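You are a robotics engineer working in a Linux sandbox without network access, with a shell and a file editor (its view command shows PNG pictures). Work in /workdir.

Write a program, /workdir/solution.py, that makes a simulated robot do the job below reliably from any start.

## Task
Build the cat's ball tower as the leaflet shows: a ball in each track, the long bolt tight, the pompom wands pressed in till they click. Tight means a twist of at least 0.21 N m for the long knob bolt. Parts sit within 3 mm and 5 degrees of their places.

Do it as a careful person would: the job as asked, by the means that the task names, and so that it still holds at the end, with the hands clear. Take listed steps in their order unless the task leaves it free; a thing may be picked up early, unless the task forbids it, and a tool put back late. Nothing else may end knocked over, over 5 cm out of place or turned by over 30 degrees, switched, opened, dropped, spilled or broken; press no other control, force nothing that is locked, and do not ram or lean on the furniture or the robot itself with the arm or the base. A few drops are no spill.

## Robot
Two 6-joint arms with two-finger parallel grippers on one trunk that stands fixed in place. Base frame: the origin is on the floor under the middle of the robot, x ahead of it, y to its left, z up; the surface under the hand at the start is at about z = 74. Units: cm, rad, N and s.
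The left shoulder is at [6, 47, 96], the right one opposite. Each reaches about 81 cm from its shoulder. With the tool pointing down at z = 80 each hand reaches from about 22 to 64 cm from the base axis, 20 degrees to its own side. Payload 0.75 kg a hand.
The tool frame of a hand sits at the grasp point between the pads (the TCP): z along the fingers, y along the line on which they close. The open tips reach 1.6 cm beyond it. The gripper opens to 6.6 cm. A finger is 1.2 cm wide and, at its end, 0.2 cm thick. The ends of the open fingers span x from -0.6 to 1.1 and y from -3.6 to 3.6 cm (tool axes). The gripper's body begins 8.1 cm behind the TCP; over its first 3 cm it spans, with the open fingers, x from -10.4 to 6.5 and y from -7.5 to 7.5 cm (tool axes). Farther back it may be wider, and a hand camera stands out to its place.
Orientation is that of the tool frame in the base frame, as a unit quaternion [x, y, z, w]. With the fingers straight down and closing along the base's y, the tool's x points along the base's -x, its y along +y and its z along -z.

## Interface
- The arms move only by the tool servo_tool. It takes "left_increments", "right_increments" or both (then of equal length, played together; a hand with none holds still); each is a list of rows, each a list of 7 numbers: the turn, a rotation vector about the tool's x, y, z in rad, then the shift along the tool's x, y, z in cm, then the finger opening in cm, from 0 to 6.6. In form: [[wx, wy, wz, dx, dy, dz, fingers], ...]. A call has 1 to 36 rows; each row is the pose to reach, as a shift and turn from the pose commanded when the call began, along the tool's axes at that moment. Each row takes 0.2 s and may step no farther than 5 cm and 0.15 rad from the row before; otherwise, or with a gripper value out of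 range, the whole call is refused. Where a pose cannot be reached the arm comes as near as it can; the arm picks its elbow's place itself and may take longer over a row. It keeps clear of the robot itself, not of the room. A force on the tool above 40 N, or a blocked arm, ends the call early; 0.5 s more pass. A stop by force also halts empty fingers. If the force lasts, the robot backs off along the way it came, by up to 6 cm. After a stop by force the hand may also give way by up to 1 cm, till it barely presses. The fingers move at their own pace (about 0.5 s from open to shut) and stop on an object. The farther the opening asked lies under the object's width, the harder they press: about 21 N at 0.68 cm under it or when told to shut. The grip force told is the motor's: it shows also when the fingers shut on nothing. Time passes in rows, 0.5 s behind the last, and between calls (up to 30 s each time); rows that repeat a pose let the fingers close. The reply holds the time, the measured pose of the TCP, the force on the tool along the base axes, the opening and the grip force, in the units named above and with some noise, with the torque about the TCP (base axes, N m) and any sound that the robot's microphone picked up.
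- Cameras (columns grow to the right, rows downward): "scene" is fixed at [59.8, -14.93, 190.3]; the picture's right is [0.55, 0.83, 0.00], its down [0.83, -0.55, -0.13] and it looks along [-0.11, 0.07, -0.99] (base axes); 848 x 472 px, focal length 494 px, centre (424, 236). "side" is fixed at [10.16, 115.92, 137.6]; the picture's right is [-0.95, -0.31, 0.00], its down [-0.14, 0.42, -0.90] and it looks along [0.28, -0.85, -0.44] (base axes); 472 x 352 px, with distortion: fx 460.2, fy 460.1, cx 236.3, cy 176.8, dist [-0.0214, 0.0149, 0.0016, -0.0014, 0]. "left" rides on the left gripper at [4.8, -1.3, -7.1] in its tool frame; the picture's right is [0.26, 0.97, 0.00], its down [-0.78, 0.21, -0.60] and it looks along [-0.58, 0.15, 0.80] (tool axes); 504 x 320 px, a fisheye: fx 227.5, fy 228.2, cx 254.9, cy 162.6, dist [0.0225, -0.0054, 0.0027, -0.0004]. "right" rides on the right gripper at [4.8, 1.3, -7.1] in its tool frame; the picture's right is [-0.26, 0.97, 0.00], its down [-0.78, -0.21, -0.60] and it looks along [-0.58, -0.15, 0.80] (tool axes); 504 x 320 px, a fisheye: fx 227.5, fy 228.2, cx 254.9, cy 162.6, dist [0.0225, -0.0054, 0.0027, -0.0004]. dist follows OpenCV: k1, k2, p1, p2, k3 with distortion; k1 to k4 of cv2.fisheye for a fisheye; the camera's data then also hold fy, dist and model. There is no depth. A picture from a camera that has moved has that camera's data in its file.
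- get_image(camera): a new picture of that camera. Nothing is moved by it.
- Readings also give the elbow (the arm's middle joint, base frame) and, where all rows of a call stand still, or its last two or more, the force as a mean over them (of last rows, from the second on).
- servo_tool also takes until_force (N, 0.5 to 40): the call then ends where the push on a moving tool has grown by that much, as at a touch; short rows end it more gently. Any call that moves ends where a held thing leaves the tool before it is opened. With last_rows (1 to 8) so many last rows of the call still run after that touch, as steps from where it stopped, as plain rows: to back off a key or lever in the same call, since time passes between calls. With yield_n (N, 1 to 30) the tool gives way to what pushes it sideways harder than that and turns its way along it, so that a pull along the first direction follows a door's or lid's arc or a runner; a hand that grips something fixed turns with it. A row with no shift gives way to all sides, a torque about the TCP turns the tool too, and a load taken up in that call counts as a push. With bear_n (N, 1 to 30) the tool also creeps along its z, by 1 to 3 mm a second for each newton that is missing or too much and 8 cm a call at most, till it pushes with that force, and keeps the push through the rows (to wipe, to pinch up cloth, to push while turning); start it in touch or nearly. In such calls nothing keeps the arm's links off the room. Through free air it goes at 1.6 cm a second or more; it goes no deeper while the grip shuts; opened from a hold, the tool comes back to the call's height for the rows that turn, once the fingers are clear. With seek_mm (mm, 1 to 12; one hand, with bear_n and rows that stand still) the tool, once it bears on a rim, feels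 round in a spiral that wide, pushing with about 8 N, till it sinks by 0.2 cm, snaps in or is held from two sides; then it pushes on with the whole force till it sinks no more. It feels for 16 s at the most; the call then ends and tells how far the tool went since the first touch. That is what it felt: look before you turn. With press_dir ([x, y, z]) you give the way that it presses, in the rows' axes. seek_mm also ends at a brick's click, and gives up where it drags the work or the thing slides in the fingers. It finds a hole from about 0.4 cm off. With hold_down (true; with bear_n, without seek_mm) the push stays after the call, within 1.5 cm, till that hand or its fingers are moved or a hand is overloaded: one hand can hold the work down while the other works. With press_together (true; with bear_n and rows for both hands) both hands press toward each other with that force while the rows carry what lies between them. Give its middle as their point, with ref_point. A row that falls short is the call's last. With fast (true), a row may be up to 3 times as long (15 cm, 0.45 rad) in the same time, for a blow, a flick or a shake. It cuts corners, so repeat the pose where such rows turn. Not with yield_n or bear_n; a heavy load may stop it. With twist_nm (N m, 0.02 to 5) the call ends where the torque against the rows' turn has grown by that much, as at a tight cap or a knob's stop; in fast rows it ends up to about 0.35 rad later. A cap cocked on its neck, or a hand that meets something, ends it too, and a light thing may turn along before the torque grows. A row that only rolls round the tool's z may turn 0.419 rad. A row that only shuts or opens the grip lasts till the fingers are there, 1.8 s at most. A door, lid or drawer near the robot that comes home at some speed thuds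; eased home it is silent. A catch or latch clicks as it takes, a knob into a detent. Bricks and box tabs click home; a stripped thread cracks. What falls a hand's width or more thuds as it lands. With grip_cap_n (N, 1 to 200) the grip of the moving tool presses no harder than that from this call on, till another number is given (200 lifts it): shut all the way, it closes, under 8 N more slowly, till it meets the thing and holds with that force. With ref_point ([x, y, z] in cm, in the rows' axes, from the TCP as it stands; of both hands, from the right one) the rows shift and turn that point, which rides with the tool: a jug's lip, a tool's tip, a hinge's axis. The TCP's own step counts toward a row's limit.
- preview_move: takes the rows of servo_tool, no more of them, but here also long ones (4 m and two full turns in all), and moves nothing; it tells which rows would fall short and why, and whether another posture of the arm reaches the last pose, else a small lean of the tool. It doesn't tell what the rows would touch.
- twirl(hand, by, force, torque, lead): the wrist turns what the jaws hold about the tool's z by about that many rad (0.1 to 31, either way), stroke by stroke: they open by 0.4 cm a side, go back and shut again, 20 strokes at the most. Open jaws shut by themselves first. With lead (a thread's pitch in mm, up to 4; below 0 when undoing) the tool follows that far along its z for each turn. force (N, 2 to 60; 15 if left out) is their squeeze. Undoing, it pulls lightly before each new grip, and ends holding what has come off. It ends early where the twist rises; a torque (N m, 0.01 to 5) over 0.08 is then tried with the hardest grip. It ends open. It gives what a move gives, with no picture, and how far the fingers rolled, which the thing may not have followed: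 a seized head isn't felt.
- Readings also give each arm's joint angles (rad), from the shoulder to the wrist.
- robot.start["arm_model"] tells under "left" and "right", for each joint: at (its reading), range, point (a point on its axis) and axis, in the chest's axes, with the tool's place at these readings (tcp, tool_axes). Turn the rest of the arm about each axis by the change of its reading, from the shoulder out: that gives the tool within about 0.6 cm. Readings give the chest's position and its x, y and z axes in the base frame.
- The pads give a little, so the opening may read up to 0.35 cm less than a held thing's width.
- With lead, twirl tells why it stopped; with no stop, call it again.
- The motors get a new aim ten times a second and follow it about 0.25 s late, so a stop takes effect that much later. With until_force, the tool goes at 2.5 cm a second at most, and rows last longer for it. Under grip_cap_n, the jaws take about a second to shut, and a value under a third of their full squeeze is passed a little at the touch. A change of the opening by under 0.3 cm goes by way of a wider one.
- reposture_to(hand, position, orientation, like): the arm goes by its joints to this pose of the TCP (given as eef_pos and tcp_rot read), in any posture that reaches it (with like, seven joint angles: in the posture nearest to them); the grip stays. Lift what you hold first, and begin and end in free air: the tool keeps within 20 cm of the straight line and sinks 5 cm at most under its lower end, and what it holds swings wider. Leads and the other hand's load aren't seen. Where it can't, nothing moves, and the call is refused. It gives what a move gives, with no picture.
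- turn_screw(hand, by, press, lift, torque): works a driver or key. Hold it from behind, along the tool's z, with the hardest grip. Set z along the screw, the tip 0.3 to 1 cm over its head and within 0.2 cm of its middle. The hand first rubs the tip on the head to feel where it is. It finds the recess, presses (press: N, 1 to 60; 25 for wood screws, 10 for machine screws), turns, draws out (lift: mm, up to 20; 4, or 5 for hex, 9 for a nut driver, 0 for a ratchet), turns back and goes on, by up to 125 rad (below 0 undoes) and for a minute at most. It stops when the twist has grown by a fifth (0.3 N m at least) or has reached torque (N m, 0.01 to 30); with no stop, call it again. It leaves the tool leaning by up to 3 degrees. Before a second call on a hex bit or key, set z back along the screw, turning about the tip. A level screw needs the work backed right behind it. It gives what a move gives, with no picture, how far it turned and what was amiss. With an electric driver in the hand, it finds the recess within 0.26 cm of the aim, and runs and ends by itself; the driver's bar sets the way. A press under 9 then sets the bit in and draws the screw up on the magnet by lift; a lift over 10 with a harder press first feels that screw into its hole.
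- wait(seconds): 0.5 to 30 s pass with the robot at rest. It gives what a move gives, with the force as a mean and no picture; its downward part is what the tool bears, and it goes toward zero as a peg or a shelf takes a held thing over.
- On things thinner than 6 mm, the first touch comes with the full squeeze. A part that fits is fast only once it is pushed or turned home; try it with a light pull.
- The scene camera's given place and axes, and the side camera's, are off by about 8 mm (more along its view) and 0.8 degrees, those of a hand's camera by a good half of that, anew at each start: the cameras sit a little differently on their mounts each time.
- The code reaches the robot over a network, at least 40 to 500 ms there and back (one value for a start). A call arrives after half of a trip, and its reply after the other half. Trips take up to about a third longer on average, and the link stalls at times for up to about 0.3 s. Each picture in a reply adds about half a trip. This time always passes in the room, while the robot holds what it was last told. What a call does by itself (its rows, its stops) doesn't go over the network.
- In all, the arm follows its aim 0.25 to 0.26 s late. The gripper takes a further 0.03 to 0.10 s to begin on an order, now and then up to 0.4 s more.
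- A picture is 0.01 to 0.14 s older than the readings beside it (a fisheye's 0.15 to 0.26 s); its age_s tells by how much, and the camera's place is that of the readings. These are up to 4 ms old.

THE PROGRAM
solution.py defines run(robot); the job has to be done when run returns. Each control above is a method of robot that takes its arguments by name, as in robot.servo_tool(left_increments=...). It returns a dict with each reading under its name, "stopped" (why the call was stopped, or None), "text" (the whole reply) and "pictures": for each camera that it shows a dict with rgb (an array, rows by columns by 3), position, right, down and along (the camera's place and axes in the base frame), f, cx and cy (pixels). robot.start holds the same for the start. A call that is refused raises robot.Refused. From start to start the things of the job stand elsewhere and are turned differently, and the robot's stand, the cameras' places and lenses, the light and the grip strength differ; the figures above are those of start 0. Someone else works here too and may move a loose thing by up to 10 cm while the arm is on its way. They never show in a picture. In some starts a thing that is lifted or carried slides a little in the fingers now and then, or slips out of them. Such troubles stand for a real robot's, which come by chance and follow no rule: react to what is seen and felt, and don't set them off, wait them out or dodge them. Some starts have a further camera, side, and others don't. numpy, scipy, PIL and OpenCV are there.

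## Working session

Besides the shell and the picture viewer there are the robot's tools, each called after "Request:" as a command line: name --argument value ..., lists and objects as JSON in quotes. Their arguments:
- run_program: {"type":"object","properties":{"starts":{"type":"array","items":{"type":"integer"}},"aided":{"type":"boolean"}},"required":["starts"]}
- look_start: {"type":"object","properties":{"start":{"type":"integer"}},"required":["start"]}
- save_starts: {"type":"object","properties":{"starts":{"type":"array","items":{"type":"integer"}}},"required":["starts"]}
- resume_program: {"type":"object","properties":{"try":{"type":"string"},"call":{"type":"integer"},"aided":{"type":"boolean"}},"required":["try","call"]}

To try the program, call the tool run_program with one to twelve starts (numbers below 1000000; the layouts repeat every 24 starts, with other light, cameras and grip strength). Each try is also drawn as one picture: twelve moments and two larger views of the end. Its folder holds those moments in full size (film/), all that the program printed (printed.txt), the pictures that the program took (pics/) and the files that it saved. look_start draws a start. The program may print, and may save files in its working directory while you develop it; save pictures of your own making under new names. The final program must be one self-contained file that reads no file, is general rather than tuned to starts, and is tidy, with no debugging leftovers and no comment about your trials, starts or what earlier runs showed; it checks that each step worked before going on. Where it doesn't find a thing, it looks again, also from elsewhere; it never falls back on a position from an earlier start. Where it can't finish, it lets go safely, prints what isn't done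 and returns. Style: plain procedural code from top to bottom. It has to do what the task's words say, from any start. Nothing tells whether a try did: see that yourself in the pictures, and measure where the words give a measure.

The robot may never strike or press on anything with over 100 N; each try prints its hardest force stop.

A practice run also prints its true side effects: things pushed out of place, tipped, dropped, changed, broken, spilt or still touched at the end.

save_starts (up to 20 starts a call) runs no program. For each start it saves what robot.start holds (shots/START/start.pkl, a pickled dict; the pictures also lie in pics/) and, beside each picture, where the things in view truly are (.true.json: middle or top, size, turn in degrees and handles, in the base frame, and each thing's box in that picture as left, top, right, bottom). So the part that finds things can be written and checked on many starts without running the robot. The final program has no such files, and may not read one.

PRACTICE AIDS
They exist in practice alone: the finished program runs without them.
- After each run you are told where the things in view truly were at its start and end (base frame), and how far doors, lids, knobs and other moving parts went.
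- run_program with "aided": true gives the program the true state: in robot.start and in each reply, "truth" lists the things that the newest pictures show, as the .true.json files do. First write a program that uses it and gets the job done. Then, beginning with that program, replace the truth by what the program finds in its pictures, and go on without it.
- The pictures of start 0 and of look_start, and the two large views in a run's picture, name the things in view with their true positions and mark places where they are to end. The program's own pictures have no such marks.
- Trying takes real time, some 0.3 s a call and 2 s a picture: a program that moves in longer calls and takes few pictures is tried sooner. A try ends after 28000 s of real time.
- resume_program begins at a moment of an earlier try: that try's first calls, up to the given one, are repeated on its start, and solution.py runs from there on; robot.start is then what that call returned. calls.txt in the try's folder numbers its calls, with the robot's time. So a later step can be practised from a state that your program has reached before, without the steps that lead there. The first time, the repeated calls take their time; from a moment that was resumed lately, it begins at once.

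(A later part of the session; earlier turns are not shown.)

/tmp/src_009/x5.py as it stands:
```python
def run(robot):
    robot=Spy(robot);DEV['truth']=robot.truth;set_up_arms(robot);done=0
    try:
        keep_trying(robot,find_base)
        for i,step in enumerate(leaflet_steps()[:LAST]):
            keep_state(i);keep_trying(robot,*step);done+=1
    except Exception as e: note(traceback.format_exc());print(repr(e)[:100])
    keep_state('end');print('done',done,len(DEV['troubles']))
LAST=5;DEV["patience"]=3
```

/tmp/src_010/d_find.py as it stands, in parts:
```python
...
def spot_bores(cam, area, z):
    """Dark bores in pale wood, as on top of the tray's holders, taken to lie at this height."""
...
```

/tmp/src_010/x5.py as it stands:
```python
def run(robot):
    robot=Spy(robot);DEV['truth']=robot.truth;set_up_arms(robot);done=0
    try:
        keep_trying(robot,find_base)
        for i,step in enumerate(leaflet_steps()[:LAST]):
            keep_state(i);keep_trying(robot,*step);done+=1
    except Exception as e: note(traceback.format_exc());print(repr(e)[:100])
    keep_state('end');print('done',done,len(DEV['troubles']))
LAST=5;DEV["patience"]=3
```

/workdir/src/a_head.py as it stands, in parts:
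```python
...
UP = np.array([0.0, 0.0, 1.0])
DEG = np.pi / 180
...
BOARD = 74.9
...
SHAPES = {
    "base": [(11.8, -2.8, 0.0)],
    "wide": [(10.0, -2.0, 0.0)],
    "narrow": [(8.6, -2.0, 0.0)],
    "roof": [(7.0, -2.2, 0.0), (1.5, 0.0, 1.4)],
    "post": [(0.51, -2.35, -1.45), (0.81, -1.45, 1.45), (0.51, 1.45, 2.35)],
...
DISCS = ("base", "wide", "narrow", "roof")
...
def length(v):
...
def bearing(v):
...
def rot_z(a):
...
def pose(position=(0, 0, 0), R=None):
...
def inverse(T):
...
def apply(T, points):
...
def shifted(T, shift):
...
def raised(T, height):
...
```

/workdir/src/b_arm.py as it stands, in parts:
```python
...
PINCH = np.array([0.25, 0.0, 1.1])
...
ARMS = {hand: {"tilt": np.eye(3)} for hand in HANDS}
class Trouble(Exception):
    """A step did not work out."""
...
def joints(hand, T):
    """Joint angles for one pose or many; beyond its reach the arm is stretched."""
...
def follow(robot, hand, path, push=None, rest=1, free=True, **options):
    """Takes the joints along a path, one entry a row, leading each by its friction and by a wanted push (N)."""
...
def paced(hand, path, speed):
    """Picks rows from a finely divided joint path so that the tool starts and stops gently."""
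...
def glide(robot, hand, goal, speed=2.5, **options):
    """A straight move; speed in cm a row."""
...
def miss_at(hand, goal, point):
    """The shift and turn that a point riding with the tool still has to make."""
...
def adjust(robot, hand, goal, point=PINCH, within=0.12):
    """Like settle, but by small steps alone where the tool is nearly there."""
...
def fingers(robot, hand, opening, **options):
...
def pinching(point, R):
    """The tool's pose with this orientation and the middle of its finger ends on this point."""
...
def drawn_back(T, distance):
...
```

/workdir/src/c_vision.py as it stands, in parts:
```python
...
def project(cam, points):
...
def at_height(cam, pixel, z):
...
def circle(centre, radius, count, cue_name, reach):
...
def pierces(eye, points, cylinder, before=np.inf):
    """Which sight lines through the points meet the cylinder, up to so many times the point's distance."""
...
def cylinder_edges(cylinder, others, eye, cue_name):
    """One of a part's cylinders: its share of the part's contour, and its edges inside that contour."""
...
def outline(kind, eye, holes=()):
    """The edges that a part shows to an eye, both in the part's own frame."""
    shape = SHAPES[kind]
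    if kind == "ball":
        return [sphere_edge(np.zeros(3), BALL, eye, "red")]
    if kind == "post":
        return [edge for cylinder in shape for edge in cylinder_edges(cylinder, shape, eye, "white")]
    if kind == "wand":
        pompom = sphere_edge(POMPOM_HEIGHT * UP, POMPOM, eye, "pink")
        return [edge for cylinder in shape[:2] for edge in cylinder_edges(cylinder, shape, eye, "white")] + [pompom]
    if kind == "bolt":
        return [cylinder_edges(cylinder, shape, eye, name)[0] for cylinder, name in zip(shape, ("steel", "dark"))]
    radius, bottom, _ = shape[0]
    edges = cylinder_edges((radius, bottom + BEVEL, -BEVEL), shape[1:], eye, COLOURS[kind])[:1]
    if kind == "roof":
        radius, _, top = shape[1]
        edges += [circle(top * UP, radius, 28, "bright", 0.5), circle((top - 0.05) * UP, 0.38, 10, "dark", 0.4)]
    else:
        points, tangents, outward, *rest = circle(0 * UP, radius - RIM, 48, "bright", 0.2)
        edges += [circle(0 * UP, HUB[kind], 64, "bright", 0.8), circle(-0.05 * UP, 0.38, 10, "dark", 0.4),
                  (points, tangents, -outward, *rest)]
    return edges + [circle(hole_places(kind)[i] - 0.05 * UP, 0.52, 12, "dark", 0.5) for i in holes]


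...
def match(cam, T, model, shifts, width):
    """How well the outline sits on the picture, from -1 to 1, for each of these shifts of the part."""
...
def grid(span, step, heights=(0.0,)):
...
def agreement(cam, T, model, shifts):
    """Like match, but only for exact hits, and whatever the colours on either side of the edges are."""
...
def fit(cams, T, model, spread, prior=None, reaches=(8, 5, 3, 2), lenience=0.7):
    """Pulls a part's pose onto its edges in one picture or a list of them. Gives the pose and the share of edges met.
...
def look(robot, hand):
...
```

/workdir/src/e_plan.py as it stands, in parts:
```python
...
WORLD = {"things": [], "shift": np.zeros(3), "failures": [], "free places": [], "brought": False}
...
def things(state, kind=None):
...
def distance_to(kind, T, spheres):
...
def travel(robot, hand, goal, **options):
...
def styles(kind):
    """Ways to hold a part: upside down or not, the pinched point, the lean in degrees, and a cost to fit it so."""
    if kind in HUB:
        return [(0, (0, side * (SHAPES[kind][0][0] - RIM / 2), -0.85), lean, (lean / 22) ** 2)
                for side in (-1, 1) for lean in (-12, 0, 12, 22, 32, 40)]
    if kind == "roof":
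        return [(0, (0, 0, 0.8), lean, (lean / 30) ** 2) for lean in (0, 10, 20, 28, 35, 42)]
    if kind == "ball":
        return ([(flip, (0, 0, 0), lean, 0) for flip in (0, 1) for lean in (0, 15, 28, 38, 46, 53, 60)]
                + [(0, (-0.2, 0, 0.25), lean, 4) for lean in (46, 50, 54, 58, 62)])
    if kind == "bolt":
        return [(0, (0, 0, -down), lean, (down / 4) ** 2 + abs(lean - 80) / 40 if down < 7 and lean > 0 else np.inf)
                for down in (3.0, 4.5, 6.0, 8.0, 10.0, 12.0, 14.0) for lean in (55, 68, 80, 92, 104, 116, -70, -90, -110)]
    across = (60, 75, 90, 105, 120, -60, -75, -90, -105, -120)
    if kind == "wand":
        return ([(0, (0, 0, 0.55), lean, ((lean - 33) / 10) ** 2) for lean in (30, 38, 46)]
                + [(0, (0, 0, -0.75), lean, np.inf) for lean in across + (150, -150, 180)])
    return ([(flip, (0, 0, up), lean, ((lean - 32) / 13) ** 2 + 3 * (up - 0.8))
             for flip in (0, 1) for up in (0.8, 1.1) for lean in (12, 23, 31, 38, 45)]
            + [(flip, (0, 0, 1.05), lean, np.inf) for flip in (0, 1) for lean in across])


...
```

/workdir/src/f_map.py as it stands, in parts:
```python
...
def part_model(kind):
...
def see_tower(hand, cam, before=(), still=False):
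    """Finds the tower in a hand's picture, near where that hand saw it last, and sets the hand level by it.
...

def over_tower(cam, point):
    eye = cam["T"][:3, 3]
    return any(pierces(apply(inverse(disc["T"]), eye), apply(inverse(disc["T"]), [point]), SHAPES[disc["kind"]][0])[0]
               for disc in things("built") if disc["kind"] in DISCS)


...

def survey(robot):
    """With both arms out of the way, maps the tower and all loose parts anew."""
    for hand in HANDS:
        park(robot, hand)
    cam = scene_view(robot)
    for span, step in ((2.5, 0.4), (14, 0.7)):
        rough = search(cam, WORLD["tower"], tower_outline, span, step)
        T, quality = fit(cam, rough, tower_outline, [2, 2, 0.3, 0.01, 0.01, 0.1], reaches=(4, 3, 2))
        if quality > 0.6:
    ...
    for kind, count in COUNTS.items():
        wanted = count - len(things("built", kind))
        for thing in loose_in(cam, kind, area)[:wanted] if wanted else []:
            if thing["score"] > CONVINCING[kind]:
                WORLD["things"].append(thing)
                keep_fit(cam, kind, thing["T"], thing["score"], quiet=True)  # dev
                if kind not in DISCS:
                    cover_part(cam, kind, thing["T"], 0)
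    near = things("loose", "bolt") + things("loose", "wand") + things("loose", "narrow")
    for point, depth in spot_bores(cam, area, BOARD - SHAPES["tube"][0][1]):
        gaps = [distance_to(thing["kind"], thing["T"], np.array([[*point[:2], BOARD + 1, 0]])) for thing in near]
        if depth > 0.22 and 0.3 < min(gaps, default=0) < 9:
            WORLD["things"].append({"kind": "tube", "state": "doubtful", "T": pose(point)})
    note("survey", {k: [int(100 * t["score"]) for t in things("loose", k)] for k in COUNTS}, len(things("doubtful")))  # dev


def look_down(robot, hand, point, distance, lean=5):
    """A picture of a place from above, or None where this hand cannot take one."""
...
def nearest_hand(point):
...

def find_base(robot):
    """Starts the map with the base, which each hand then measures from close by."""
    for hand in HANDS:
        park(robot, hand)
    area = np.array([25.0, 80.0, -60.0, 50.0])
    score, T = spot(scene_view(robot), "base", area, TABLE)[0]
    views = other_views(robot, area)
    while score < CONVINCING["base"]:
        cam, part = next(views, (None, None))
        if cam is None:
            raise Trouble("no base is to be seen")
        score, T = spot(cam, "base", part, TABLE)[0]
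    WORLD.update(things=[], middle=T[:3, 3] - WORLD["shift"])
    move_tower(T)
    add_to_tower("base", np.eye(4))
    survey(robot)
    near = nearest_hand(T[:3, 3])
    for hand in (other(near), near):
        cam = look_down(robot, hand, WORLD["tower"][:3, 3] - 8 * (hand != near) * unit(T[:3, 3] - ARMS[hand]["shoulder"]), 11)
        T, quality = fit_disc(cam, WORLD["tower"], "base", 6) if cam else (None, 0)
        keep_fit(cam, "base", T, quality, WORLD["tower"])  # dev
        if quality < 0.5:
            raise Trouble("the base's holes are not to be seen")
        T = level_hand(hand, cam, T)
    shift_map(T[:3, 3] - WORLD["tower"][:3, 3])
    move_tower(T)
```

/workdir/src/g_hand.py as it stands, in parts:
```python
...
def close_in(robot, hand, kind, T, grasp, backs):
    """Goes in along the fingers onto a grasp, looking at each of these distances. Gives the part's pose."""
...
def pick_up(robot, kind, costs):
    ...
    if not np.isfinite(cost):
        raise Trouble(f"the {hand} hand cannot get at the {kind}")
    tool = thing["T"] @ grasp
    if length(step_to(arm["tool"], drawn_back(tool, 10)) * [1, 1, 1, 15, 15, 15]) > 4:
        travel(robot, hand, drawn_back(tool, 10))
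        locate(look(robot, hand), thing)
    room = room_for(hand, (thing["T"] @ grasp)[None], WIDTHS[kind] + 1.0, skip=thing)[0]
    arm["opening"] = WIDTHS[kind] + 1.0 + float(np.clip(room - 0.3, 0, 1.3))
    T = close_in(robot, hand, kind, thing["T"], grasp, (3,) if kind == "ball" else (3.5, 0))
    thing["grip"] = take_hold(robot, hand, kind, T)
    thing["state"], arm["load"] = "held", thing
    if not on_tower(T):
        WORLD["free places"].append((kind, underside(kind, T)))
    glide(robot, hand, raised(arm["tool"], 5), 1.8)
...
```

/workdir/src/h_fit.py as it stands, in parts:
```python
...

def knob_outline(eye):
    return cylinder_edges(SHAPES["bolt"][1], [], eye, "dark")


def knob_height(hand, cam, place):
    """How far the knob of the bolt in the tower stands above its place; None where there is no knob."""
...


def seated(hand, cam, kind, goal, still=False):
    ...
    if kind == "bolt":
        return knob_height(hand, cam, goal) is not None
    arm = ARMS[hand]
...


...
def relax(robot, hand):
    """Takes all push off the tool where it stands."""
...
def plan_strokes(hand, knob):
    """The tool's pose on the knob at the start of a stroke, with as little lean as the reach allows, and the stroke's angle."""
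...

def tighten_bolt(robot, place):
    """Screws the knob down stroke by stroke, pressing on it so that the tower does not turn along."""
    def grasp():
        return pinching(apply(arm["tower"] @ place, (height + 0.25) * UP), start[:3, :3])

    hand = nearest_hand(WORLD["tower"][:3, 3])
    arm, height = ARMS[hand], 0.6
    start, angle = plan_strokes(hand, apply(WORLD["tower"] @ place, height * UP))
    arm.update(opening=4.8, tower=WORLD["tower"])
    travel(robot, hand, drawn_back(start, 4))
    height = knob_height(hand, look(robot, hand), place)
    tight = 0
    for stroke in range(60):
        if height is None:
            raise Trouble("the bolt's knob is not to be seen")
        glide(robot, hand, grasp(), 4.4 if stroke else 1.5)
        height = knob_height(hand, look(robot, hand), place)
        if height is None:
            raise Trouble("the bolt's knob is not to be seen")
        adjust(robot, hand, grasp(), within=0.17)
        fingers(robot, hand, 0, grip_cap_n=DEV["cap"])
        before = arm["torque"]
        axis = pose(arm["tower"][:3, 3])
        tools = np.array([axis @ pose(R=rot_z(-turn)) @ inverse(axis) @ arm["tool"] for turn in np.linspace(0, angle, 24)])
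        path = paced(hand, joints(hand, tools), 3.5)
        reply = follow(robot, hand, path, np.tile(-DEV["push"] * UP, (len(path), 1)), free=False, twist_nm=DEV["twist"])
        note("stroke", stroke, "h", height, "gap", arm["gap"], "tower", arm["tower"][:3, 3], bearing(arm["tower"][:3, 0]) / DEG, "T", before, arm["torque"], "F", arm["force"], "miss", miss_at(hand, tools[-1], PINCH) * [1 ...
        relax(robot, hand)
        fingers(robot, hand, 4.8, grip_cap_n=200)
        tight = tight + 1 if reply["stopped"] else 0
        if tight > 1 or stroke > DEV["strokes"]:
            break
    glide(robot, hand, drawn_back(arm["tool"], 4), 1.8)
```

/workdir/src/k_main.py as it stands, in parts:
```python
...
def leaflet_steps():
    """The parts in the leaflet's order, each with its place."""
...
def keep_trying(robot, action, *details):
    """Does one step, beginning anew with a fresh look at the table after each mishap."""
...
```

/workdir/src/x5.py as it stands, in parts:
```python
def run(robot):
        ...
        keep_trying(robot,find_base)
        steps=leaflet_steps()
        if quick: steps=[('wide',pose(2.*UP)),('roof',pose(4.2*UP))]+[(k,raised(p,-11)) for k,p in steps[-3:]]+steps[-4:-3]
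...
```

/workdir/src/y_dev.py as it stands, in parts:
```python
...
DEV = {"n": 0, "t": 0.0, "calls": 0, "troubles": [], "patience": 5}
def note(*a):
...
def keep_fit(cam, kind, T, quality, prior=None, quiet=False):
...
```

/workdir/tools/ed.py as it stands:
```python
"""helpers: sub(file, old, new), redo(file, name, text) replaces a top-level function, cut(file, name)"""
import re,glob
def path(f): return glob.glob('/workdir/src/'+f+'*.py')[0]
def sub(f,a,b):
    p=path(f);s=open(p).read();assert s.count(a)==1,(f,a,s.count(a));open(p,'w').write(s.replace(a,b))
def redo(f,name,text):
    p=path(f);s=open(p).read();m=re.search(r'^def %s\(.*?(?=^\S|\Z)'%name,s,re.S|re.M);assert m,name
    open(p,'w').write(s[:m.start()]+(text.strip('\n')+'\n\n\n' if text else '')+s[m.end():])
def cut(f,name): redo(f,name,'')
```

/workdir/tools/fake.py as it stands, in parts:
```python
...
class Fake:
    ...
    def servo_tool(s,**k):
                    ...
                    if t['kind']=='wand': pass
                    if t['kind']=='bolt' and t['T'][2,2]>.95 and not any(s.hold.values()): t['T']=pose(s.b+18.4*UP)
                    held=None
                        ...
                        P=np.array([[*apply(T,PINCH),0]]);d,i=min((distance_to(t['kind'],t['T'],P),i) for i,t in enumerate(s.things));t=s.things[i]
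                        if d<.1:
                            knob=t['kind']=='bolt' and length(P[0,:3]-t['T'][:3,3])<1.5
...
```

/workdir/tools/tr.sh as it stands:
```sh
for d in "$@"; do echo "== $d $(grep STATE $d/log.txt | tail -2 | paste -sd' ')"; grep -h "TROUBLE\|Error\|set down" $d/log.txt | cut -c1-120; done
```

```bash
cd /workdir && python3 - <<'E'
import sys; sys.path.insert(0,'tools')
from ed import *
sub('f','''    near = things("loose", "bolt") + things("loose", "wand") + things("loose", "narrow")
    for point, depth in spot_bores(cam, area, BOARD - SHAPES["tube"][0][1]):
        gaps = [distance_to(thing["kind"], thing["T"], np.array([[*point[:2], BOARD + 1, 0]])) for thing in near]
        if depth > 0.22 and 0.3 < min(gaps, default=0) < 9:
            WORLD["things"].append({"kind": "tube", "state": "doubtful", "T": pose(point)})
''','''    WORLD["things"] += holders_in(cam, area)
''')
sub('f','''def survey(robot):''','''def holders_in(cam, area):
    """The bolt's tall holder in the scene camera's picture or, till it is known, all bores that may be its top."""
    top = BOARD - SHAPES["tube"][0][1]
    if "tube pixel" in WORLD:
        return [{"kind": "tube", "state": "fixed", "T": pose(at_height(cam, WORLD["tube pixel"], top))}]
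    near = things("loose", "bolt") + things("loose", "wand") + things("loose", "narrow")
    found = []
    for point, depth in sorted(spot_bores(cam, area, top), key=lambda bore: -bore[1]):
        gaps = [distance_to(thing["kind"], thing["T"], np.array([[*point[:2], BOARD + 1, 0]])) for thing in near]
        if depth > 0.22 and 0.3 < min(gaps, default=0) < 12 and not before_disc(cam, point, WORLD["things"]):
            found.append({"kind": "tube", "state": "doubtful", "T": pose(point)})
    return found


def survey(robot):''')
redo('f','over_tower','''
def before_disc(cam, point, among):
    eye = cam["T"][:3, 3]
    return any(pierces(apply(inverse(disc["T"]), eye), apply(inverse(disc["T"]), [point]), SHAPES[disc["kind"]][0])[0]
               for disc in among if disc["kind"] in DISCS)


def over_tower(cam, point):
    return before_disc(cam, point, things("built"))
''')
sub('f','''def find_base(robot):''','''def find_holder(robot):
    """Tells the bolt's tall holder, which the hands must keep clear of, from the low ones that look alike from above."""
    shifts, model = grid(2.5, 0.1), part_model("tube")
    for thing in things("doubtful")[:4]:
        point = thing["T"][:3, 3]
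        cam = look_down(robot, nearest_hand(point), point, 9, 20)
        if cam is not None:
            rough = shifted(thing["T"], shifts[agreement(cam, thing["T"], model, shifts).argmax()])
            T, quality = fit(cam, rough, model, [1, 1, 0.5, DEG, DEG, 0.1], reaches=(4, 3, 2))
            keep_fit(cam, "tube", T, quality, thing["T"])  # dev
            if quality > 0.4:
                WORLD["tube pixel"] = project(WORLD["view"], point)
                return


def find_base(robot):''')
sub('c','''    radius, bottom, _ = shape[0]
    edges = cylinder_edges((radius''','''    if kind == "tube":
        return cylinder_edges(shape[0], [], eye, "bright") + [circle(0 * UP, 0.38, 10, "dark", 0.4)]
    radius, bottom, _ = shape[0]
    edges = cylinder_edges((radius''')
sub('x5','''        steps=leaflet_steps()''','''        keep_trying(robot,find_holder)
        steps=leaflet_steps()''')
E
sh tools/build.sh src/x5.py; (OMP_NUM_THREADS=1 timeout 550 python3 tools/fake.py 0 & OMP_NUM_THREADS=1 timeout 550 python3 tools/fake.py 4; wait); sh tools/tr.sh /tmp/fake/0 /tmp/fake/4; grep tube /tmp/fake/[04]/log.txt
```

```text
Trouble('the fingers missed the bolt')
done 5 7
0 sim 458s pics 89 calls 199 cpu 50s
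Trouble('the fingers missed the bolt')
done 5 7
4 sim 437s pics 93 calls 198 cpu 52s
== /tmp/fake/0 [187 288s] STATE 5 [288 458s] STATE end
[199 308s] TROUBLE the fingers missed the bolt
[213 332s] TROUBLE the fingers missed the bolt
[226 354s] TROUBLE the fingers missed the bolt
[240 377s] TROUBLE the fingers missed the bolt
[256 403s] TROUBLE the fingers missed the bolt
[272 433s] TROUBLE the fingers missed the bolt
[288 458s] TROUBLE the fingers missed the bolt
== /tmp/fake/4 [206 313s] STATE 5 [291 437s] STATE end
[171 268s] TROUBLE the wand is not where it was seen
[218 331s] TROUBLE the fingers missed the bolt
[233 353s] TROUBLE the fingers missed the bolt
[247 373s] TROUBLE the fingers missed the bolt
[262 395s] TROUBLE the fingers missed the bolt
[275 414s] TROUBLE the fingers missed the bolt
[291 437s] TROUBLE the fingers missed the bolt
/tmp/fake/0/log.txt:[13 30s]   fit tube q 0.94 [ 63.34 -24.47  83.7 ] axis [-0.01  0.    1.  ] [-0.42 -0.1   0.8  -0.25 -0.44 -0.03]
/tmp/fake/4/log.txt:[13 29s]   fit tube q 0.93 [ 57.14 -44.97  83.69] axis [-0.01  0.    1.  ] [-0.56  0.14  0.79 -0.07 -0.55  0.01]
```

```bash
cd /workdir && grep -A32 "STATE 5" /tmp/fake/0/log.txt | cut -c1-170; python3 tools/show.py 2 1 /tmp/fake/0:63,64,65,66
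```

```text
[187 288s] STATE 5
[187 288s] route right 0 -0.4
[189 293s] look 59 scene
[189 293s]   fit tower q 0.97 [52.19 -6.49 77.69] axis [-0.02 -0.03  1.  ] 
[189 293s] survey {'base': [], 'wide': [], 'narrow': [73], 'roof': [], 'ball': [91, 91, 91], 'wand': [], 'bolt': [94], 'post': [93, 93, 93, 93, 93, 93, 93, 93, 93]} 0
[189 293s] pick bolt right [ 65.7  -33.45  76.17] 6.2 lean 92.0 z -6.0 lying
[189 293s] route right 0 -0.28
[191 298s] look 60 right
[191 298s]   fit bolt q 0.96 [ 65.38 -33.11  76.42] axis [ 0.92 -0.4   0.04] [-0.32  0.1   0.25  0.43  1.    0.08]
[191 298s]   fit bolt q 0.96 [ 65.38 -33.11  76.42] axis [ 0.92 -0.4   0.04] [-0.32  0.35  0.25  0.43  1.    0.08]
[192 301s] trim [ 0.  0.  0.  0. -0. -0.]
[193 301s] look 61 right
[193 301s]   fit bolt q 0.94 [ 65.6  -33.03  76.29] axis [ 0.92 -0.4   0.04] [ 0.22  0.08 -0.12  0.05  0.11 -0.03]
[194 303s] trim [ 0.  0.  0.  0. -0. -0.]
[195 303s] look 62 right
[195 303s]   fit bolt q 0.94 [ 65.78 -33.    76.15] axis [ 0.92 -0.4   0.03] [ 0.18  0.03 -0.14  0.16  0.37 -0.11]
[195 303s] trim [ 0.18  0.04 -0.11  0.16  0.37 -0.11]
[196 305s] trim [ 0.    0.   -0.   -0.03  0.77 -0.06]
[198 307s] gap bolt 0.0
[199 308s] TROUBLE the fingers missed the bolt
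[201 312s] route right 84 -0.21
[203 316s] look 63 scene
[203 316s]   fit tower q 0.97 [52.02 -6.32 77.69] axis [-0.02 -0.03  1.  ] 
[203 316s] survey {'base': [], 'wide': [], 'narrow': [73], 'roof': [], 'ball': [91, 91, 91], 'wand': [], 'bolt': [94], 'post': [93, 93, 93, 93, 93, 93, 93, 93, 93]} 0
[203 316s] pick bolt right [ 65.54 -33.28  76.17] 12.49 lean 92.0 z -3.0 lying
[203 316s] route right 0 -0.07
[205 321s] look 64 right
[205 321s]   fit bolt q 0.96 [ 65.5  -33.17  76.36] axis [ 0.92 -0.4   0.04] [-0.04  0.11  0.19  0.33  0.77  0.03]
[205 321s]   fit bolt q 0.96 [ 65.5  -33.17  76.36] axis [ 0.92 -0.4   0.04] [-0.04  0.11  0.19  0.33  0.77  0.03]
[206 324s] trim [ 0.  0.  0.  0. -0.  0.]
[207 324s] look 65 right
[207 324s]   fit bolt q 0.95 [ 65.6  -33.04  76.22] axis [ 0.92 -0.4   0.03] [ 0.1   0.13 -0.14  0.17  0.39  0.02]
[208 327s] trim [ 0.  0.  0.  0. -0.  0.]
```

View /workdir/v/a.png

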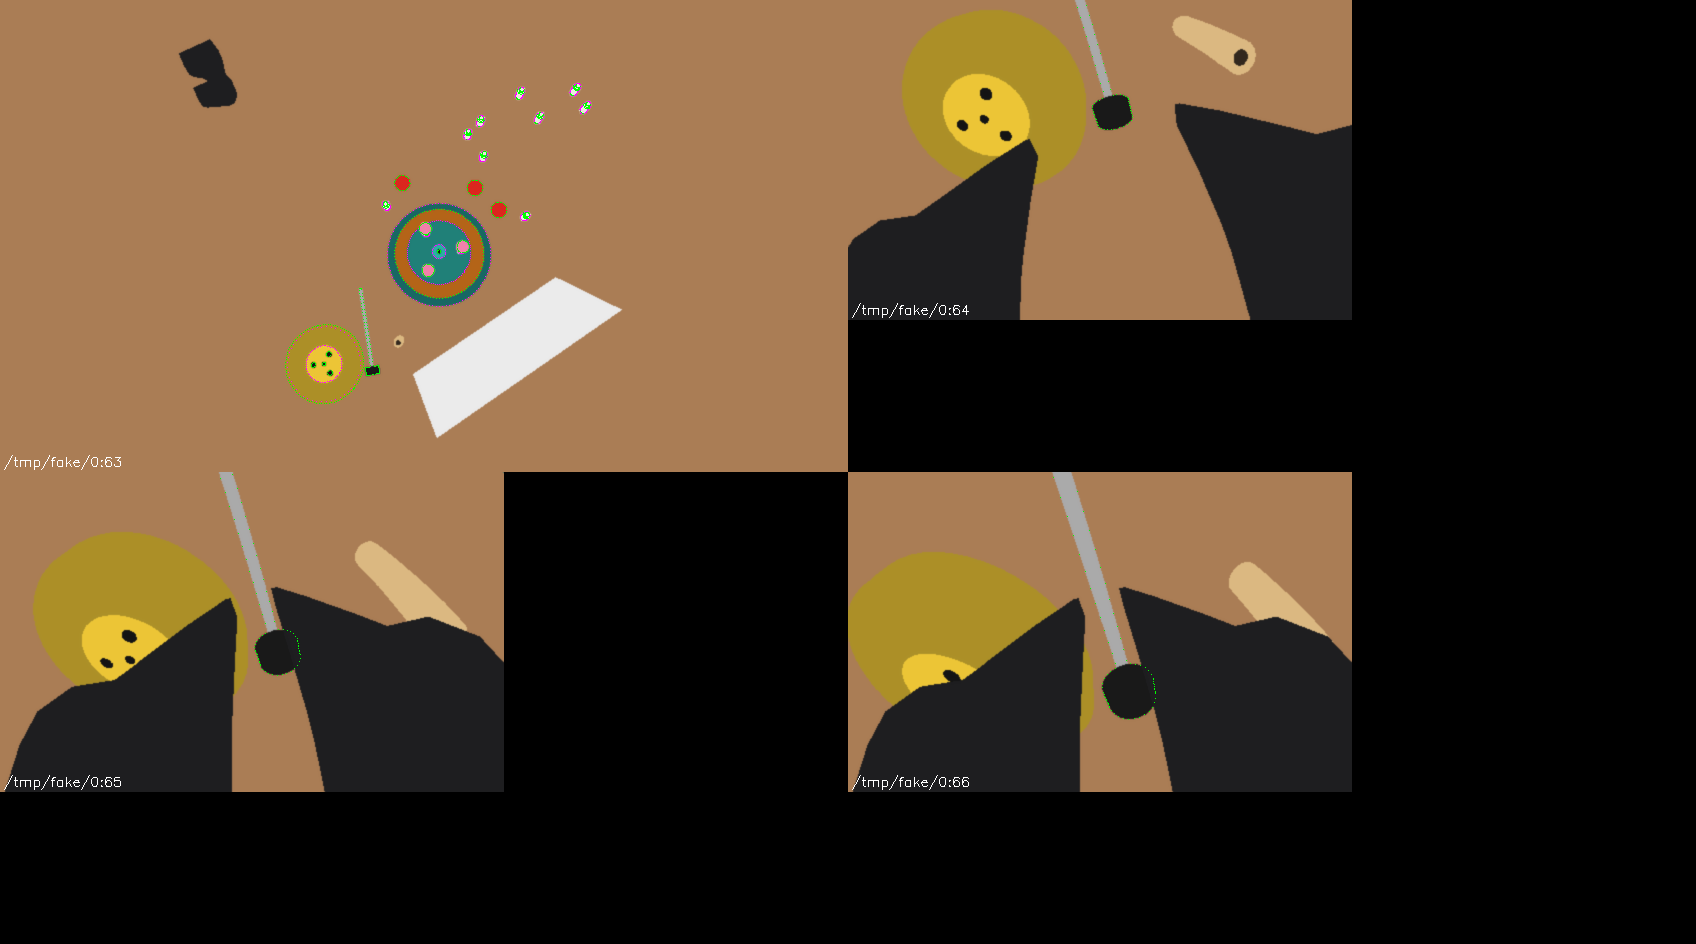

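```bash
cd /workdir && python3 - <<'E'
import sys; sys.path.insert(0,'tools')
from ed import *
sub('e','''        return [(0, (0, 0, -down), lean, (down / 4) ** 2 + abs(lean - 80) / 40 if down < 7 and lean > 0 else np.inf)
''','''        return [(0, (np.sign(lean) * (0.4 - 0.025 * down), 0, -down), lean,
                 (down / 4) ** 2 + abs(lean - 80) / 40 if down < 7 and lean > 0 else np.inf)
''')
E
sed -i 's/if d<.1:/if d<.35:/' tools/fake.py
sed -i "s/t\['T'\]=pose(s.b+18.4\*UP)/t['T']=pose(s.b+18.2*UP)/" tools/fake.py
sh tools/build.sh src/x5.py; (OMP_NUM_THREADS=1 timeout 550 python3 tools/fake.py 0 & OMP_NUM_THREADS=1 timeout 550 python3 tools/fake.py 4; wait); sh tools/tr.sh /tmp/fake/0 /tmp/fake/4; grep -A300 "gap bolt" /tmp/fake/0/log.txt | grep -v "trim\|route\|look\|tilt" | cut -c1-190 | head -70
```

```text
done 6 1
4 sim 523s pics 88 calls 225 cpu 45s
Trouble("the bolt's knob is not to be seen")
done 5 7
0 sim 431s pics 82 calls 180 cpu 47s
== /tmp/fake/0 [227 355s] STATE tighten [262 430s] STATE end
[232 369s] TROUBLE the bolt's knob is not to be seen
[237 379s] TROUBLE the bolt's knob is not to be seen
[242 389s] TROUBLE the bolt's knob is not to be seen
[247 400s] TROUBLE the bolt's knob is not to be seen
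[252 410s] TROUBLE the bolt's knob is not to be seen
[257 420s] TROUBLE the bolt's knob is not to be seen
[262 430s] TROUBLE the bolt's knob is not to be seen
== /tmp/fake/4 [246 385s] STATE tighten [313 523s] STATE end
[171 268s] TROUBLE the wand is not where it was seen
[198 307s] gap bolt 0.48
[200 309s]   fit bolt q 0.85 [ 66.07 -33.1   80.99] axis [ 0.92 -0.4   0.04] [ 0.01 -0.01  0.1  -0.04 -0.09 -0.03]
[200 309s]   grip [ -0.25   0.01 -14.04] [-0.99 -0.   -0.16]
[200 309s] placing 1.14
[202 324s] view [ 8.61 19.36 24.64]
[203 324s]   fit tower q 0.92 [52.36 -5.6  77.15] axis [-0.01 -0.01  1.  ] [ 0.2   0.71  0.35  0.51 -0.66  0.04]
[203 324s]   fit bolt q 0.94 [-13.3   -0.09  -0.94] axis [-0.98  0.01 -0.18] [ 0.28 -0.09  0.38  0.09 -1.39 -0.55]
[203 324s]    part bolt foot [ 0.65 -0.53  8.75] axis [-1.12  1.02] yaw 40.0 F [0 0 0]
[204 332s] view [-17.55  24.31  17.75]
[205 332s]   fit tower q 0.82 [52.03 -5.8  76.96] axis [-0.01  0.    1.  ] [-0.14  0.5   0.16 -0.21 -0.57  9.29]
[205 332s]   fit bolt q 0.92 [-13.35  -0.37  -0.98] axis [-0.98 -0.01 -0.18] [-0.05 -0.28 -0.04 -0.17 -0.09  0.92]
[205 332s]   fit bolt q 0.92 [-13.35  -0.37  -0.98] axis [-0.98 -0.01 -0.18] [-0.05 -0.28 -0.04 -0.17 -0.09  0.92]
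[205 332s]    part bolt foot [ 0.66 -0.5   8.8 ] axis [-1.53  0.16] yaw 40.0 F [0 0 0]
[213 341s] lower 0.0/16.9 0.1/14.4 0.3/11.8 0.3/9.1 0.2/6.6 0.1/4.1 0.1/1.7 0.1/-0.8
[214 341s]   fit tower q 0.9 [51.87 -5.75 76.79] axis [-0. -0.  1.] [ 0.    0.01 -0.    0.   -0.    0.5 ]
[214 341s]   fit bolt q 0.93 [-13.45  -0.39  -1.  ] axis [-0.98 -0.01 -0.18] [-0.1  -0.02 -0.03 -0.   -0.21  0.02]
[214 341s]    part bolt foot [ 0.04 -0.02  4.63] axis [-0.29 -0.09] yaw 40.28 F [0 0 0]
[222 350s] lower 0.0/17.0 0.2/14.5 0.5/12.2 0.2/9.5 0.2/7.1 0.2/4.6 0.2/2.2 0.2/-0.3
[223 350s]   fit tower q 0.86 [51.87 -5.75 76.79] axis [ 0. -0.  1.] [ 0.01  0.01 -0.    0.    0.    0.29]
[223 350s]   fit bolt q 0.93 [-13.48  -0.42  -1.09] axis [-0.98 -0.01 -0.18] [-0.03 -0.03 -0.09 -0.    0.28  0.  ]
[223 350s]    part bolt foot [-0.19  0.04  1.02] axis [ 0.11 -0.33] yaw 40.42 F [0 0 0]
[227 355s]   fit tower q 0.56 [51.87 -5.76 76.76] axis [ 0. -0.  1.] [ 0.01  0.   -0.02  0.15  0.07 -0.21]
[227 355s]   fit bolt q 0.69 [51.89 -5.8  94.97] axis [ 0. -0.  1.] [0.   0.   0.75 0.   0.   0.  ]
[227 355s] STATE tighten
[230 365s]   fit tower q 0.96 [52.17 -6.4  77.67] axis [-0.02 -0.03  1.  ] 
[230 365s] survey {'base': [], 'wide': [], 'narrow': [74], 'roof': [], 'ball': [91, 91, 91], 'wand': [], 'bolt': [], 'post': [93, 93, 93, 93, 93, 93, 93, 93, 93]} 0
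[230 365s] strokes 5.99 20.0 70.0
[232 369s]   fit tower q 0.94 [51.61 -6.69 77.22] axis [ 0.01 -0.    1.  ] [-0.57 -0.29  0.42  0.14  0.55 -0.23]
[232 369s]   fit bolt q 0.47 [51.83 -6.75 95.87] axis [ 0. -0.  1.] [0.   0.   1.25 0.   0.   0.  ]
[232 369s] TROUBLE the bolt's knob is not to be seen
[235 375s]   fit tower q 0.95 [52.18 -6.4  77.68] axis [-0.02 -0.03  1.  ] 
[235 375s] survey {'base': [], 'wide': [], 'narrow': [74], 'roof': [], 'ball': [91, 91, 91], 'wand': [], 'bolt': [], 'post': [93, 93, 93, 93, 93, 93, 93, 93, 93]} 0
[235 375s] strokes 5.99 20.0 70.0
[237 379s]   fit tower q 0.93 [51.83 -6.74 77.21] axis [-0. -0.  1.] [-0.34 -0.34  0.41  0.05 -0.05 -0.12]
[237 379s]   fit bolt q 0.51 [51.81 -6.76 95.91] axis [ 0. -0.  1.] [0.  0.  1.3 0.  0.  0. ]
[237 379s] TROUBLE the bolt's knob is not to be seen
[240 385s]   fit tower q 0.95 [52.18 -6.4  77.68] axis [-0.02 -0.03  1.  ] 
[240 385s] survey {'base': [], 'wide': [], 'narrow': [74], 'roof': [], 'ball': [91, 91, 91], 'wand': [], 'bolt': [], 'post': [93, 93, 93, 93, 93, 93, 93, 93, 93]} 0
[240 385s] strokes 5.99 20.0 70.0
[242 389s]   fit tower q 0.93 [51.81 -6.76 77.22] axis [0. 0. 1.] [-0.37 -0.36  0.42 -0.02  0.03 -0.08]
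[242 389s]   fit bolt q 0.53 [51.82 -6.76 95.87] axis [ 0. -0.  1.] [0.   0.   1.25 0.   0.   0.  ]
[242 389s] TROUBLE the bolt's knob is not to be seen
[245 395s]   fit tower q 0.95 [52.18 -6.4  77.68] axis [-0.02 -0.03  1.  ] 
[245 395s] survey {'base': [], 'wide': [], 'narrow': [74], 'roof': [], 'ball': [91, 91, 91], 'wand': [], 'bolt': [], 'post': [93, 93, 93, 93, 93, 93, 93, 93, 93]} 0
[245 395s] strokes 5.99 20.0 70.0
[247 400s]   fit tower q 0.94 [51.82 -6.76 77.22] axis [-0.  0.  1.] [-0.36 -0.36  0.42 -0.02 -0.01 -0.11]
[247 400s]   fit bolt q 0.5 [51.81 -6.75 95.87] axis [ 0. -0.  1.] [0.   0.   1.25 0.   0.   0.  ]
[247 400s] TROUBLE the bolt's knob is not to be seen
[250 405s]   fit tower q 0.95 [52.18 -6.4  77.68] axis [-0.02 -0.03  1.  ] 
[250 405s] survey {'base': [], 'wide': [], 'narrow': [74], 'roof': [], 'ball': [91, 91, 91], 'wand': [], 'bolt': [], 'post': [93, 93, 93, 93, 93, 93, 93, 93, 93]} 0
[250 405s] strokes 5.99 20.0 70.0
[252 410s]   fit tower q 0.94 [51.81 -6.76 77.23] axis [ 0. -0.  1.] [-0.37 -0.36  0.43  0.    0.01 -0.1 ]
[252 410s]   fit bolt q 0.52 [51.81 -6.76 95.93] axis [-0. -0.  1.] [0.  0.  1.3 0.  0.  0. ]
[252 410s] TROUBLE the bolt's knob is not to be seen
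[255 416s]   fit tower q 0.95 [52.18 -6.4  77.68] axis [-0.02 -0.03  1.  ] 
[255 416s] survey {'base': [], 'wide': [], 'narrow': [74], 'roof': [], 'ball': [91, 91, 91], 'wand': [], 'bolt': [], 'post': [93, 93, 93, 93, 93, 93, 93, 93, 93]} 0
[255 416s] strokes 5.99 20.0 70.0
[257 420s]   fit tower q 0.93 [51.81 -6.75 77.22] axis [-0. -0.  1.] [-0.36 -0.35  0.42  0.01 -0.   -0.1 ]
[257 420s]   fit bolt q 0.52 [51.81 -6.75 95.87] axis [-0. -0.  1.] [0.   0.   1.25 0.   0.   0.  ]
[257 420s] TROUBLE the bolt's knob is not to be seen
[260 426s]   fit tower q 0.95 [52.18 -6.4  77.68] axis [-0.02 -0.03  1.  ] 
[260 426s] survey {'base': [], 'wide': [], 'narrow': [74], 'roof': [], 'ball': [91, 91, 91], 'wand': [], 'bolt': [], 'post': [93, 93, 93, 93, 93, 93, 93, 93, 93]} 0
[260 426s] strokes 5.99 20.0 70.0
[262 430s]   fit tower q 0.94 [51.82 -6.76 77.22] axis [-0.  0.  1.] [-0.36 -0.36  0.42 -0.01 -0.02 -0.11]
[262 430s]   fit bolt q 0.5 [51.81 -6.75 95.87] axis [ 0. -0.  1.] [0.   0.   1.25 0.   0.   0.  ]
[262 430s] TROUBLE the bolt's knob is not to be seen
[262 430s] Traceback (most recent call last):
  File "/workdir/solution.py", line 2221, in run
    if kind=='bolt': keep_state('tighten');keep_trying(robot,tighten_bolt,place)
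                                           ~~~~~~~~~~~^^^^^^^^^^^^^^^^^^^^^^^^^^
```

```bash
cd /workdir && python3 - <<'E'
import sys; sys.path.insert(0,'tools')
from ed import *
cut('h','knob_outline')
sub('c','''    if kind == "tube":
''','''    if kind == "knob":
        return cylinder_edges(shape[0], [], eye, "dark")
    if kind == "tube":
''')
redo('h','knob_height','''
def see_knob(hand, cam, place):
    """The middle of the knob of the bolt in the tower; None where there is no knob."""
    arm, model, shifts = ARMS[hand], part_model("knob"), grid(0.48, 0.08, np.linspace(-0.4, 2.0, 17))
    see_tower(hand, cam, [("knob", arm["tower"] @ raised(place, height), 4) for height in (0, 1)])
    T = arm["tower"] @ place
    scores = agreement(cam, T, model, shifts) + match(cam, T, model, shifts, 0.15) - 0.3 * length(shifts[:, :2])
    rough = shifted(T, shifts[scores.argmax()])
    T, quality = fit(cam, rough, model, [0.1, 0.1, 1.0, 1e-3, 1e-3, 1e-3], raised(T, 0.4), (3, 2))
    keep_fit(cam, "knob", T, quality, arm["tower"] @ place)  # dev
    note("  knob score", scores.max(), shifts[scores.argmax()])  # dev
    return T[:3, 3] if scores.max() > 0.5 and quality > 0.35 else None
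''')
sub('h','return knob_height(hand, cam, goal) is not None','return see_knob(hand, cam, goal) is not None')
redo('h','tighten_bolt','''
def tighten_bolt(robot, place):
    """Screws the knob down stroke by stroke, pressing on it so that the tower does not turn along."""
    def find_knob():
        knob = see_knob(hand, look(robot, hand), place)
        if knob is None:
            raise Trouble("the bolt's knob is not to be seen")
        return knob

    hand = nearest_hand(WORLD["tower"][:3, 3])
    arm = ARMS[hand]
    start, angle = plan_strokes(hand, apply(WORLD["tower"] @ place, 0.6 * UP))
    arm.update(opening=4.8, tower=WORLD["tower"])
    travel(robot, hand, drawn_back(start, 4))
    knob = find_knob()
    tight = 0
    for stroke in range(60):
        glide(robot, hand, pinching(knob + 0.2 * UP, start[:3, :3]), 4.4 if stroke else 1.5)
        knob = find_knob()
        adjust(robot, hand, pinching(knob + 0.2 * UP, start[:3, :3]), within=0.17)
        fingers(robot, hand, 0, grip_cap_n=DEV["cap"])
        before = arm["torque"]
        tools = np.array([pose(knob, rot_z(-turn)) @ pose(-knob) @ arm["tool"] for turn in np.linspace(0, angle, 24)])
        path = paced(hand, joints(hand, tools), 3.5)
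        reply = follow(robot, hand, path, np.tile(-DEV["push"] * UP, (len(path), 1)), free=False, twist_nm=DEV["twist"])
        note("stroke", stroke, "h", knob[2] - (arm["tower"] @ place)[2, 3], "gap", arm["gap"], "tower", arm["tower"][:3, 3], bearing(arm["tower"][:3, 0]) / DEG, "T", before, arm["torque"], "F", arm["force"], "miss", miss_at(hand, tools[-1], PINCH) * [1, 1, 1, 57, 57, 57], reply["stopped"])  # dev
        relax(robot, hand)
        fingers(robot, hand, 4.8, grip_cap_n=200)
        tight = tight + 1 if reply["stopped"] else 0
        if tight > 2 or stroke > DEV["strokes"]:
            break
    glide(robot, hand, drawn_back(arm["tool"], 4), 1.8)
''')
E
sh tools/build.sh src/x5.py; (OMP_NUM_THREADS=1 timeout 550 python3 tools/fake.py 0 ; OMP_NUM_THREADS=1 timeout 550 python3 tools/fake.py 16; OMP_NUM_THREADS=1 timeout 550 python3 tools/fake.py 1 )& OMP_NUM_THREADS=1 timeout 550 python3 tools/fake.py 8; wait; sh tools/tr.sh /tmp/fake/{0,1,16,8}; grep "stroke" /tmp/fake/0/log.txt  | cut -c1-190 | head -5
```

```text
done 6 0
0 sim 506s pics 82 calls 228 cpu 42s
Trouble('the fingers missed the bolt')
done 5 7
16 sim 494s pics 93 calls 206 cpu 49s
done 19 0
8 sim 1166s pics 223 calls 543 cpu 118s
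done 6 0
1 sim 519s pics 82 calls 228 cpu 42s
== /tmp/fake/0 [227 355s] STATE tighten [310 506s] STATE end
== /tmp/fake/1 [226 365s] STATE tighten [310 519s] STATE end
== /tmp/fake/16 [199 313s] STATE 5 [299 494s] STATE end
[211 333s] TROUBLE the fingers missed the bolt
[225 359s] TROUBLE the fingers missed the bolt
[239 384s] TROUBLE the fingers missed the bolt
[253 409s] TROUBLE the fingers missed the bolt
[269 440s] TROUBLE the fingers missed the bolt
[283 466s] TROUBLE the fingers missed the bolt
[299 494s] TROUBLE the fingers missed the bolt
== /tmp/fake/8 [728 1110s] STATE 18 [766 1166s] STATE end
[230 365s] strokes 5.99 20.0 70.0
[236 377s] stroke 0 h 1.0 gap 2.88 tower [51.89 -6.68 77.21] 0.08 T [0 0 0] [0 0 0] F [0 0 0] miss [ 0.11  0.07  0.65  0.52 -0.62  0.02] None
[242 388s] stroke 1 h 0.98 gap 2.88 tower [51.89 -6.68 77.22] 0.21 T [0 0 0] [0 0 0] F [0 0 0] miss [ 0.11  0.07  0.65  0.52 -0.62  0.02] None
[248 400s] stroke 2 h 0.99 gap 2.88 tower [51.89 -6.68 77.23] 0.23 T [0 0 0] [0 0 0] F [0 0 0] miss [ 0.11  0.07  0.65  0.52 -0.62  0.02] None
[254 411s] stroke 3 h 0.98 gap 2.88 tower [51.89 -6.69 77.22] 0.23 T [0 0 0] [0 0 0] F [0 0 0] miss [ 0.11  0.07  0.65  0.52 -0.62  0.02] None
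```

```bash
cd /workdir && grep -A22 "STATE 5" /tmp/fake/16/log.txt | cut -c1-170
```

```text
[199 313s] STATE 5
[199 313s] route right 119 0.21
[201 318s] look 64 scene
[201 318s]   fit tower q 0.97 [ 57.38 -15.92  77.8 ] axis [-0.   -0.01  1.  ] 
[201 318s] survey {'base': [], 'wide': [], 'narrow': [71], 'roof': [], 'ball': [91, 91, 91], 'wand': [], 'bolt': [94], 'post': [93, 93, 93, 93, 93, 93, 93, 93, 93]} 0
[201 318s] pick bolt right [ 71.87 -26.79  76.19] 19.06 lean 92.0 z -12.0 lying
[201 318s] route right 89 -2.04
[203 323s] look 65 right
[203 323s]   fit bolt q 0.58 [ 71.37 -28.1   76.67] axis [-0.11  0.99  0.03] [-0.25 -0.07  0.48 -1.85 -0.2  -1.14]
[203 323s]   fit bolt q 0.58 [ 71.37 -28.1   76.67] axis [-0.11  0.99  0.03] [-0.5  -1.32  0.48 -1.85 -0.2  -1.14]
[203 323s]   fit bolt q 0.37 [ 56.72 -17.26  81.3 ] axis [ 0.16 -0.99  0.03] [-0.07  0.04 -0.48  1.8   0.27 -0.34]
[203 323s]   fit bolt q 0.58 [ 71.44 -27.94  76.56] axis [-0.09  1.    0.  ] [-0.1  -0.18  0.16 -3.28 -0.29 -2.13]
[204 326s] trim [ 0.  0.  0.  0. -0.  0.]
[205 326s] look 66 right
[205 326s]   fit bolt q 0.73 [ 71.82 -27.17  75.96] axis [-0.07  1.   -0.01] [ 0.38  0.77 -0.6  -0.84 -0.06 -0.97]
[206 328s] trim [ 0.  0.  0.  0. -0.  0.]
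[207 328s] look 67 right
[207 328s]   fit bolt q 0.81 [ 71.84 -27.01  75.96] axis [-0.09  1.    0.01] [0.02 0.16 0.   1.4  0.12 0.79]
[207 328s] trim [ 0.22  0.18 -0.34  1.4   0.12  0.79]
[208 330s] trim [0.07 0.02 0.01 1.39 0.21 0.67]
[210 332s] gap bolt 0.0
[211 333s] TROUBLE the fingers missed the bolt
[213 337s] route right 89 -0.4
```

```bash
cd /workdir && python3 - <<'E'
import sys; sys.path.insert(0,'tools')
from ed import *
sub('e','(0.4 - 0.025 * down)','(0.6 - 0.035 * down)')
sub('g','''    T = close_in(robot, hand, kind, thing["T"], grasp, (3,) if kind == "ball" else (3.5, 0))
''','''    deeper = min(0.15 * chance, 0.6) * (kind == "bolt")
    T = close_in(robot, hand, kind, thing["T"], drawn_back(grasp, -deeper), (3,) if kind == "ball" else (3.5, 0))
''')
E
sh tools/build.sh src/x5.py; (OMP_NUM_THREADS=1 timeout 550 python3 tools/fake.py 16)& OMP_NUM_THREADS=1 timeout 550 python3 tools/fake.py 2; wait; sh tools/tr.sh /tmp/fake/{16,2}
```

```text
done 6 0
2 sim 500s pics 84 calls 222 cpu 44s
done 6 1
16 sim 540s pics 89 calls 235 cpu 46s
== /tmp/fake/16 [252 401s] STATE tighten [324 540s] STATE end
[211 334s] TROUBLE the fingers missed the bolt
== /tmp/fake/2 [235 363s] STATE tighten [306 500s] STATE end
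```

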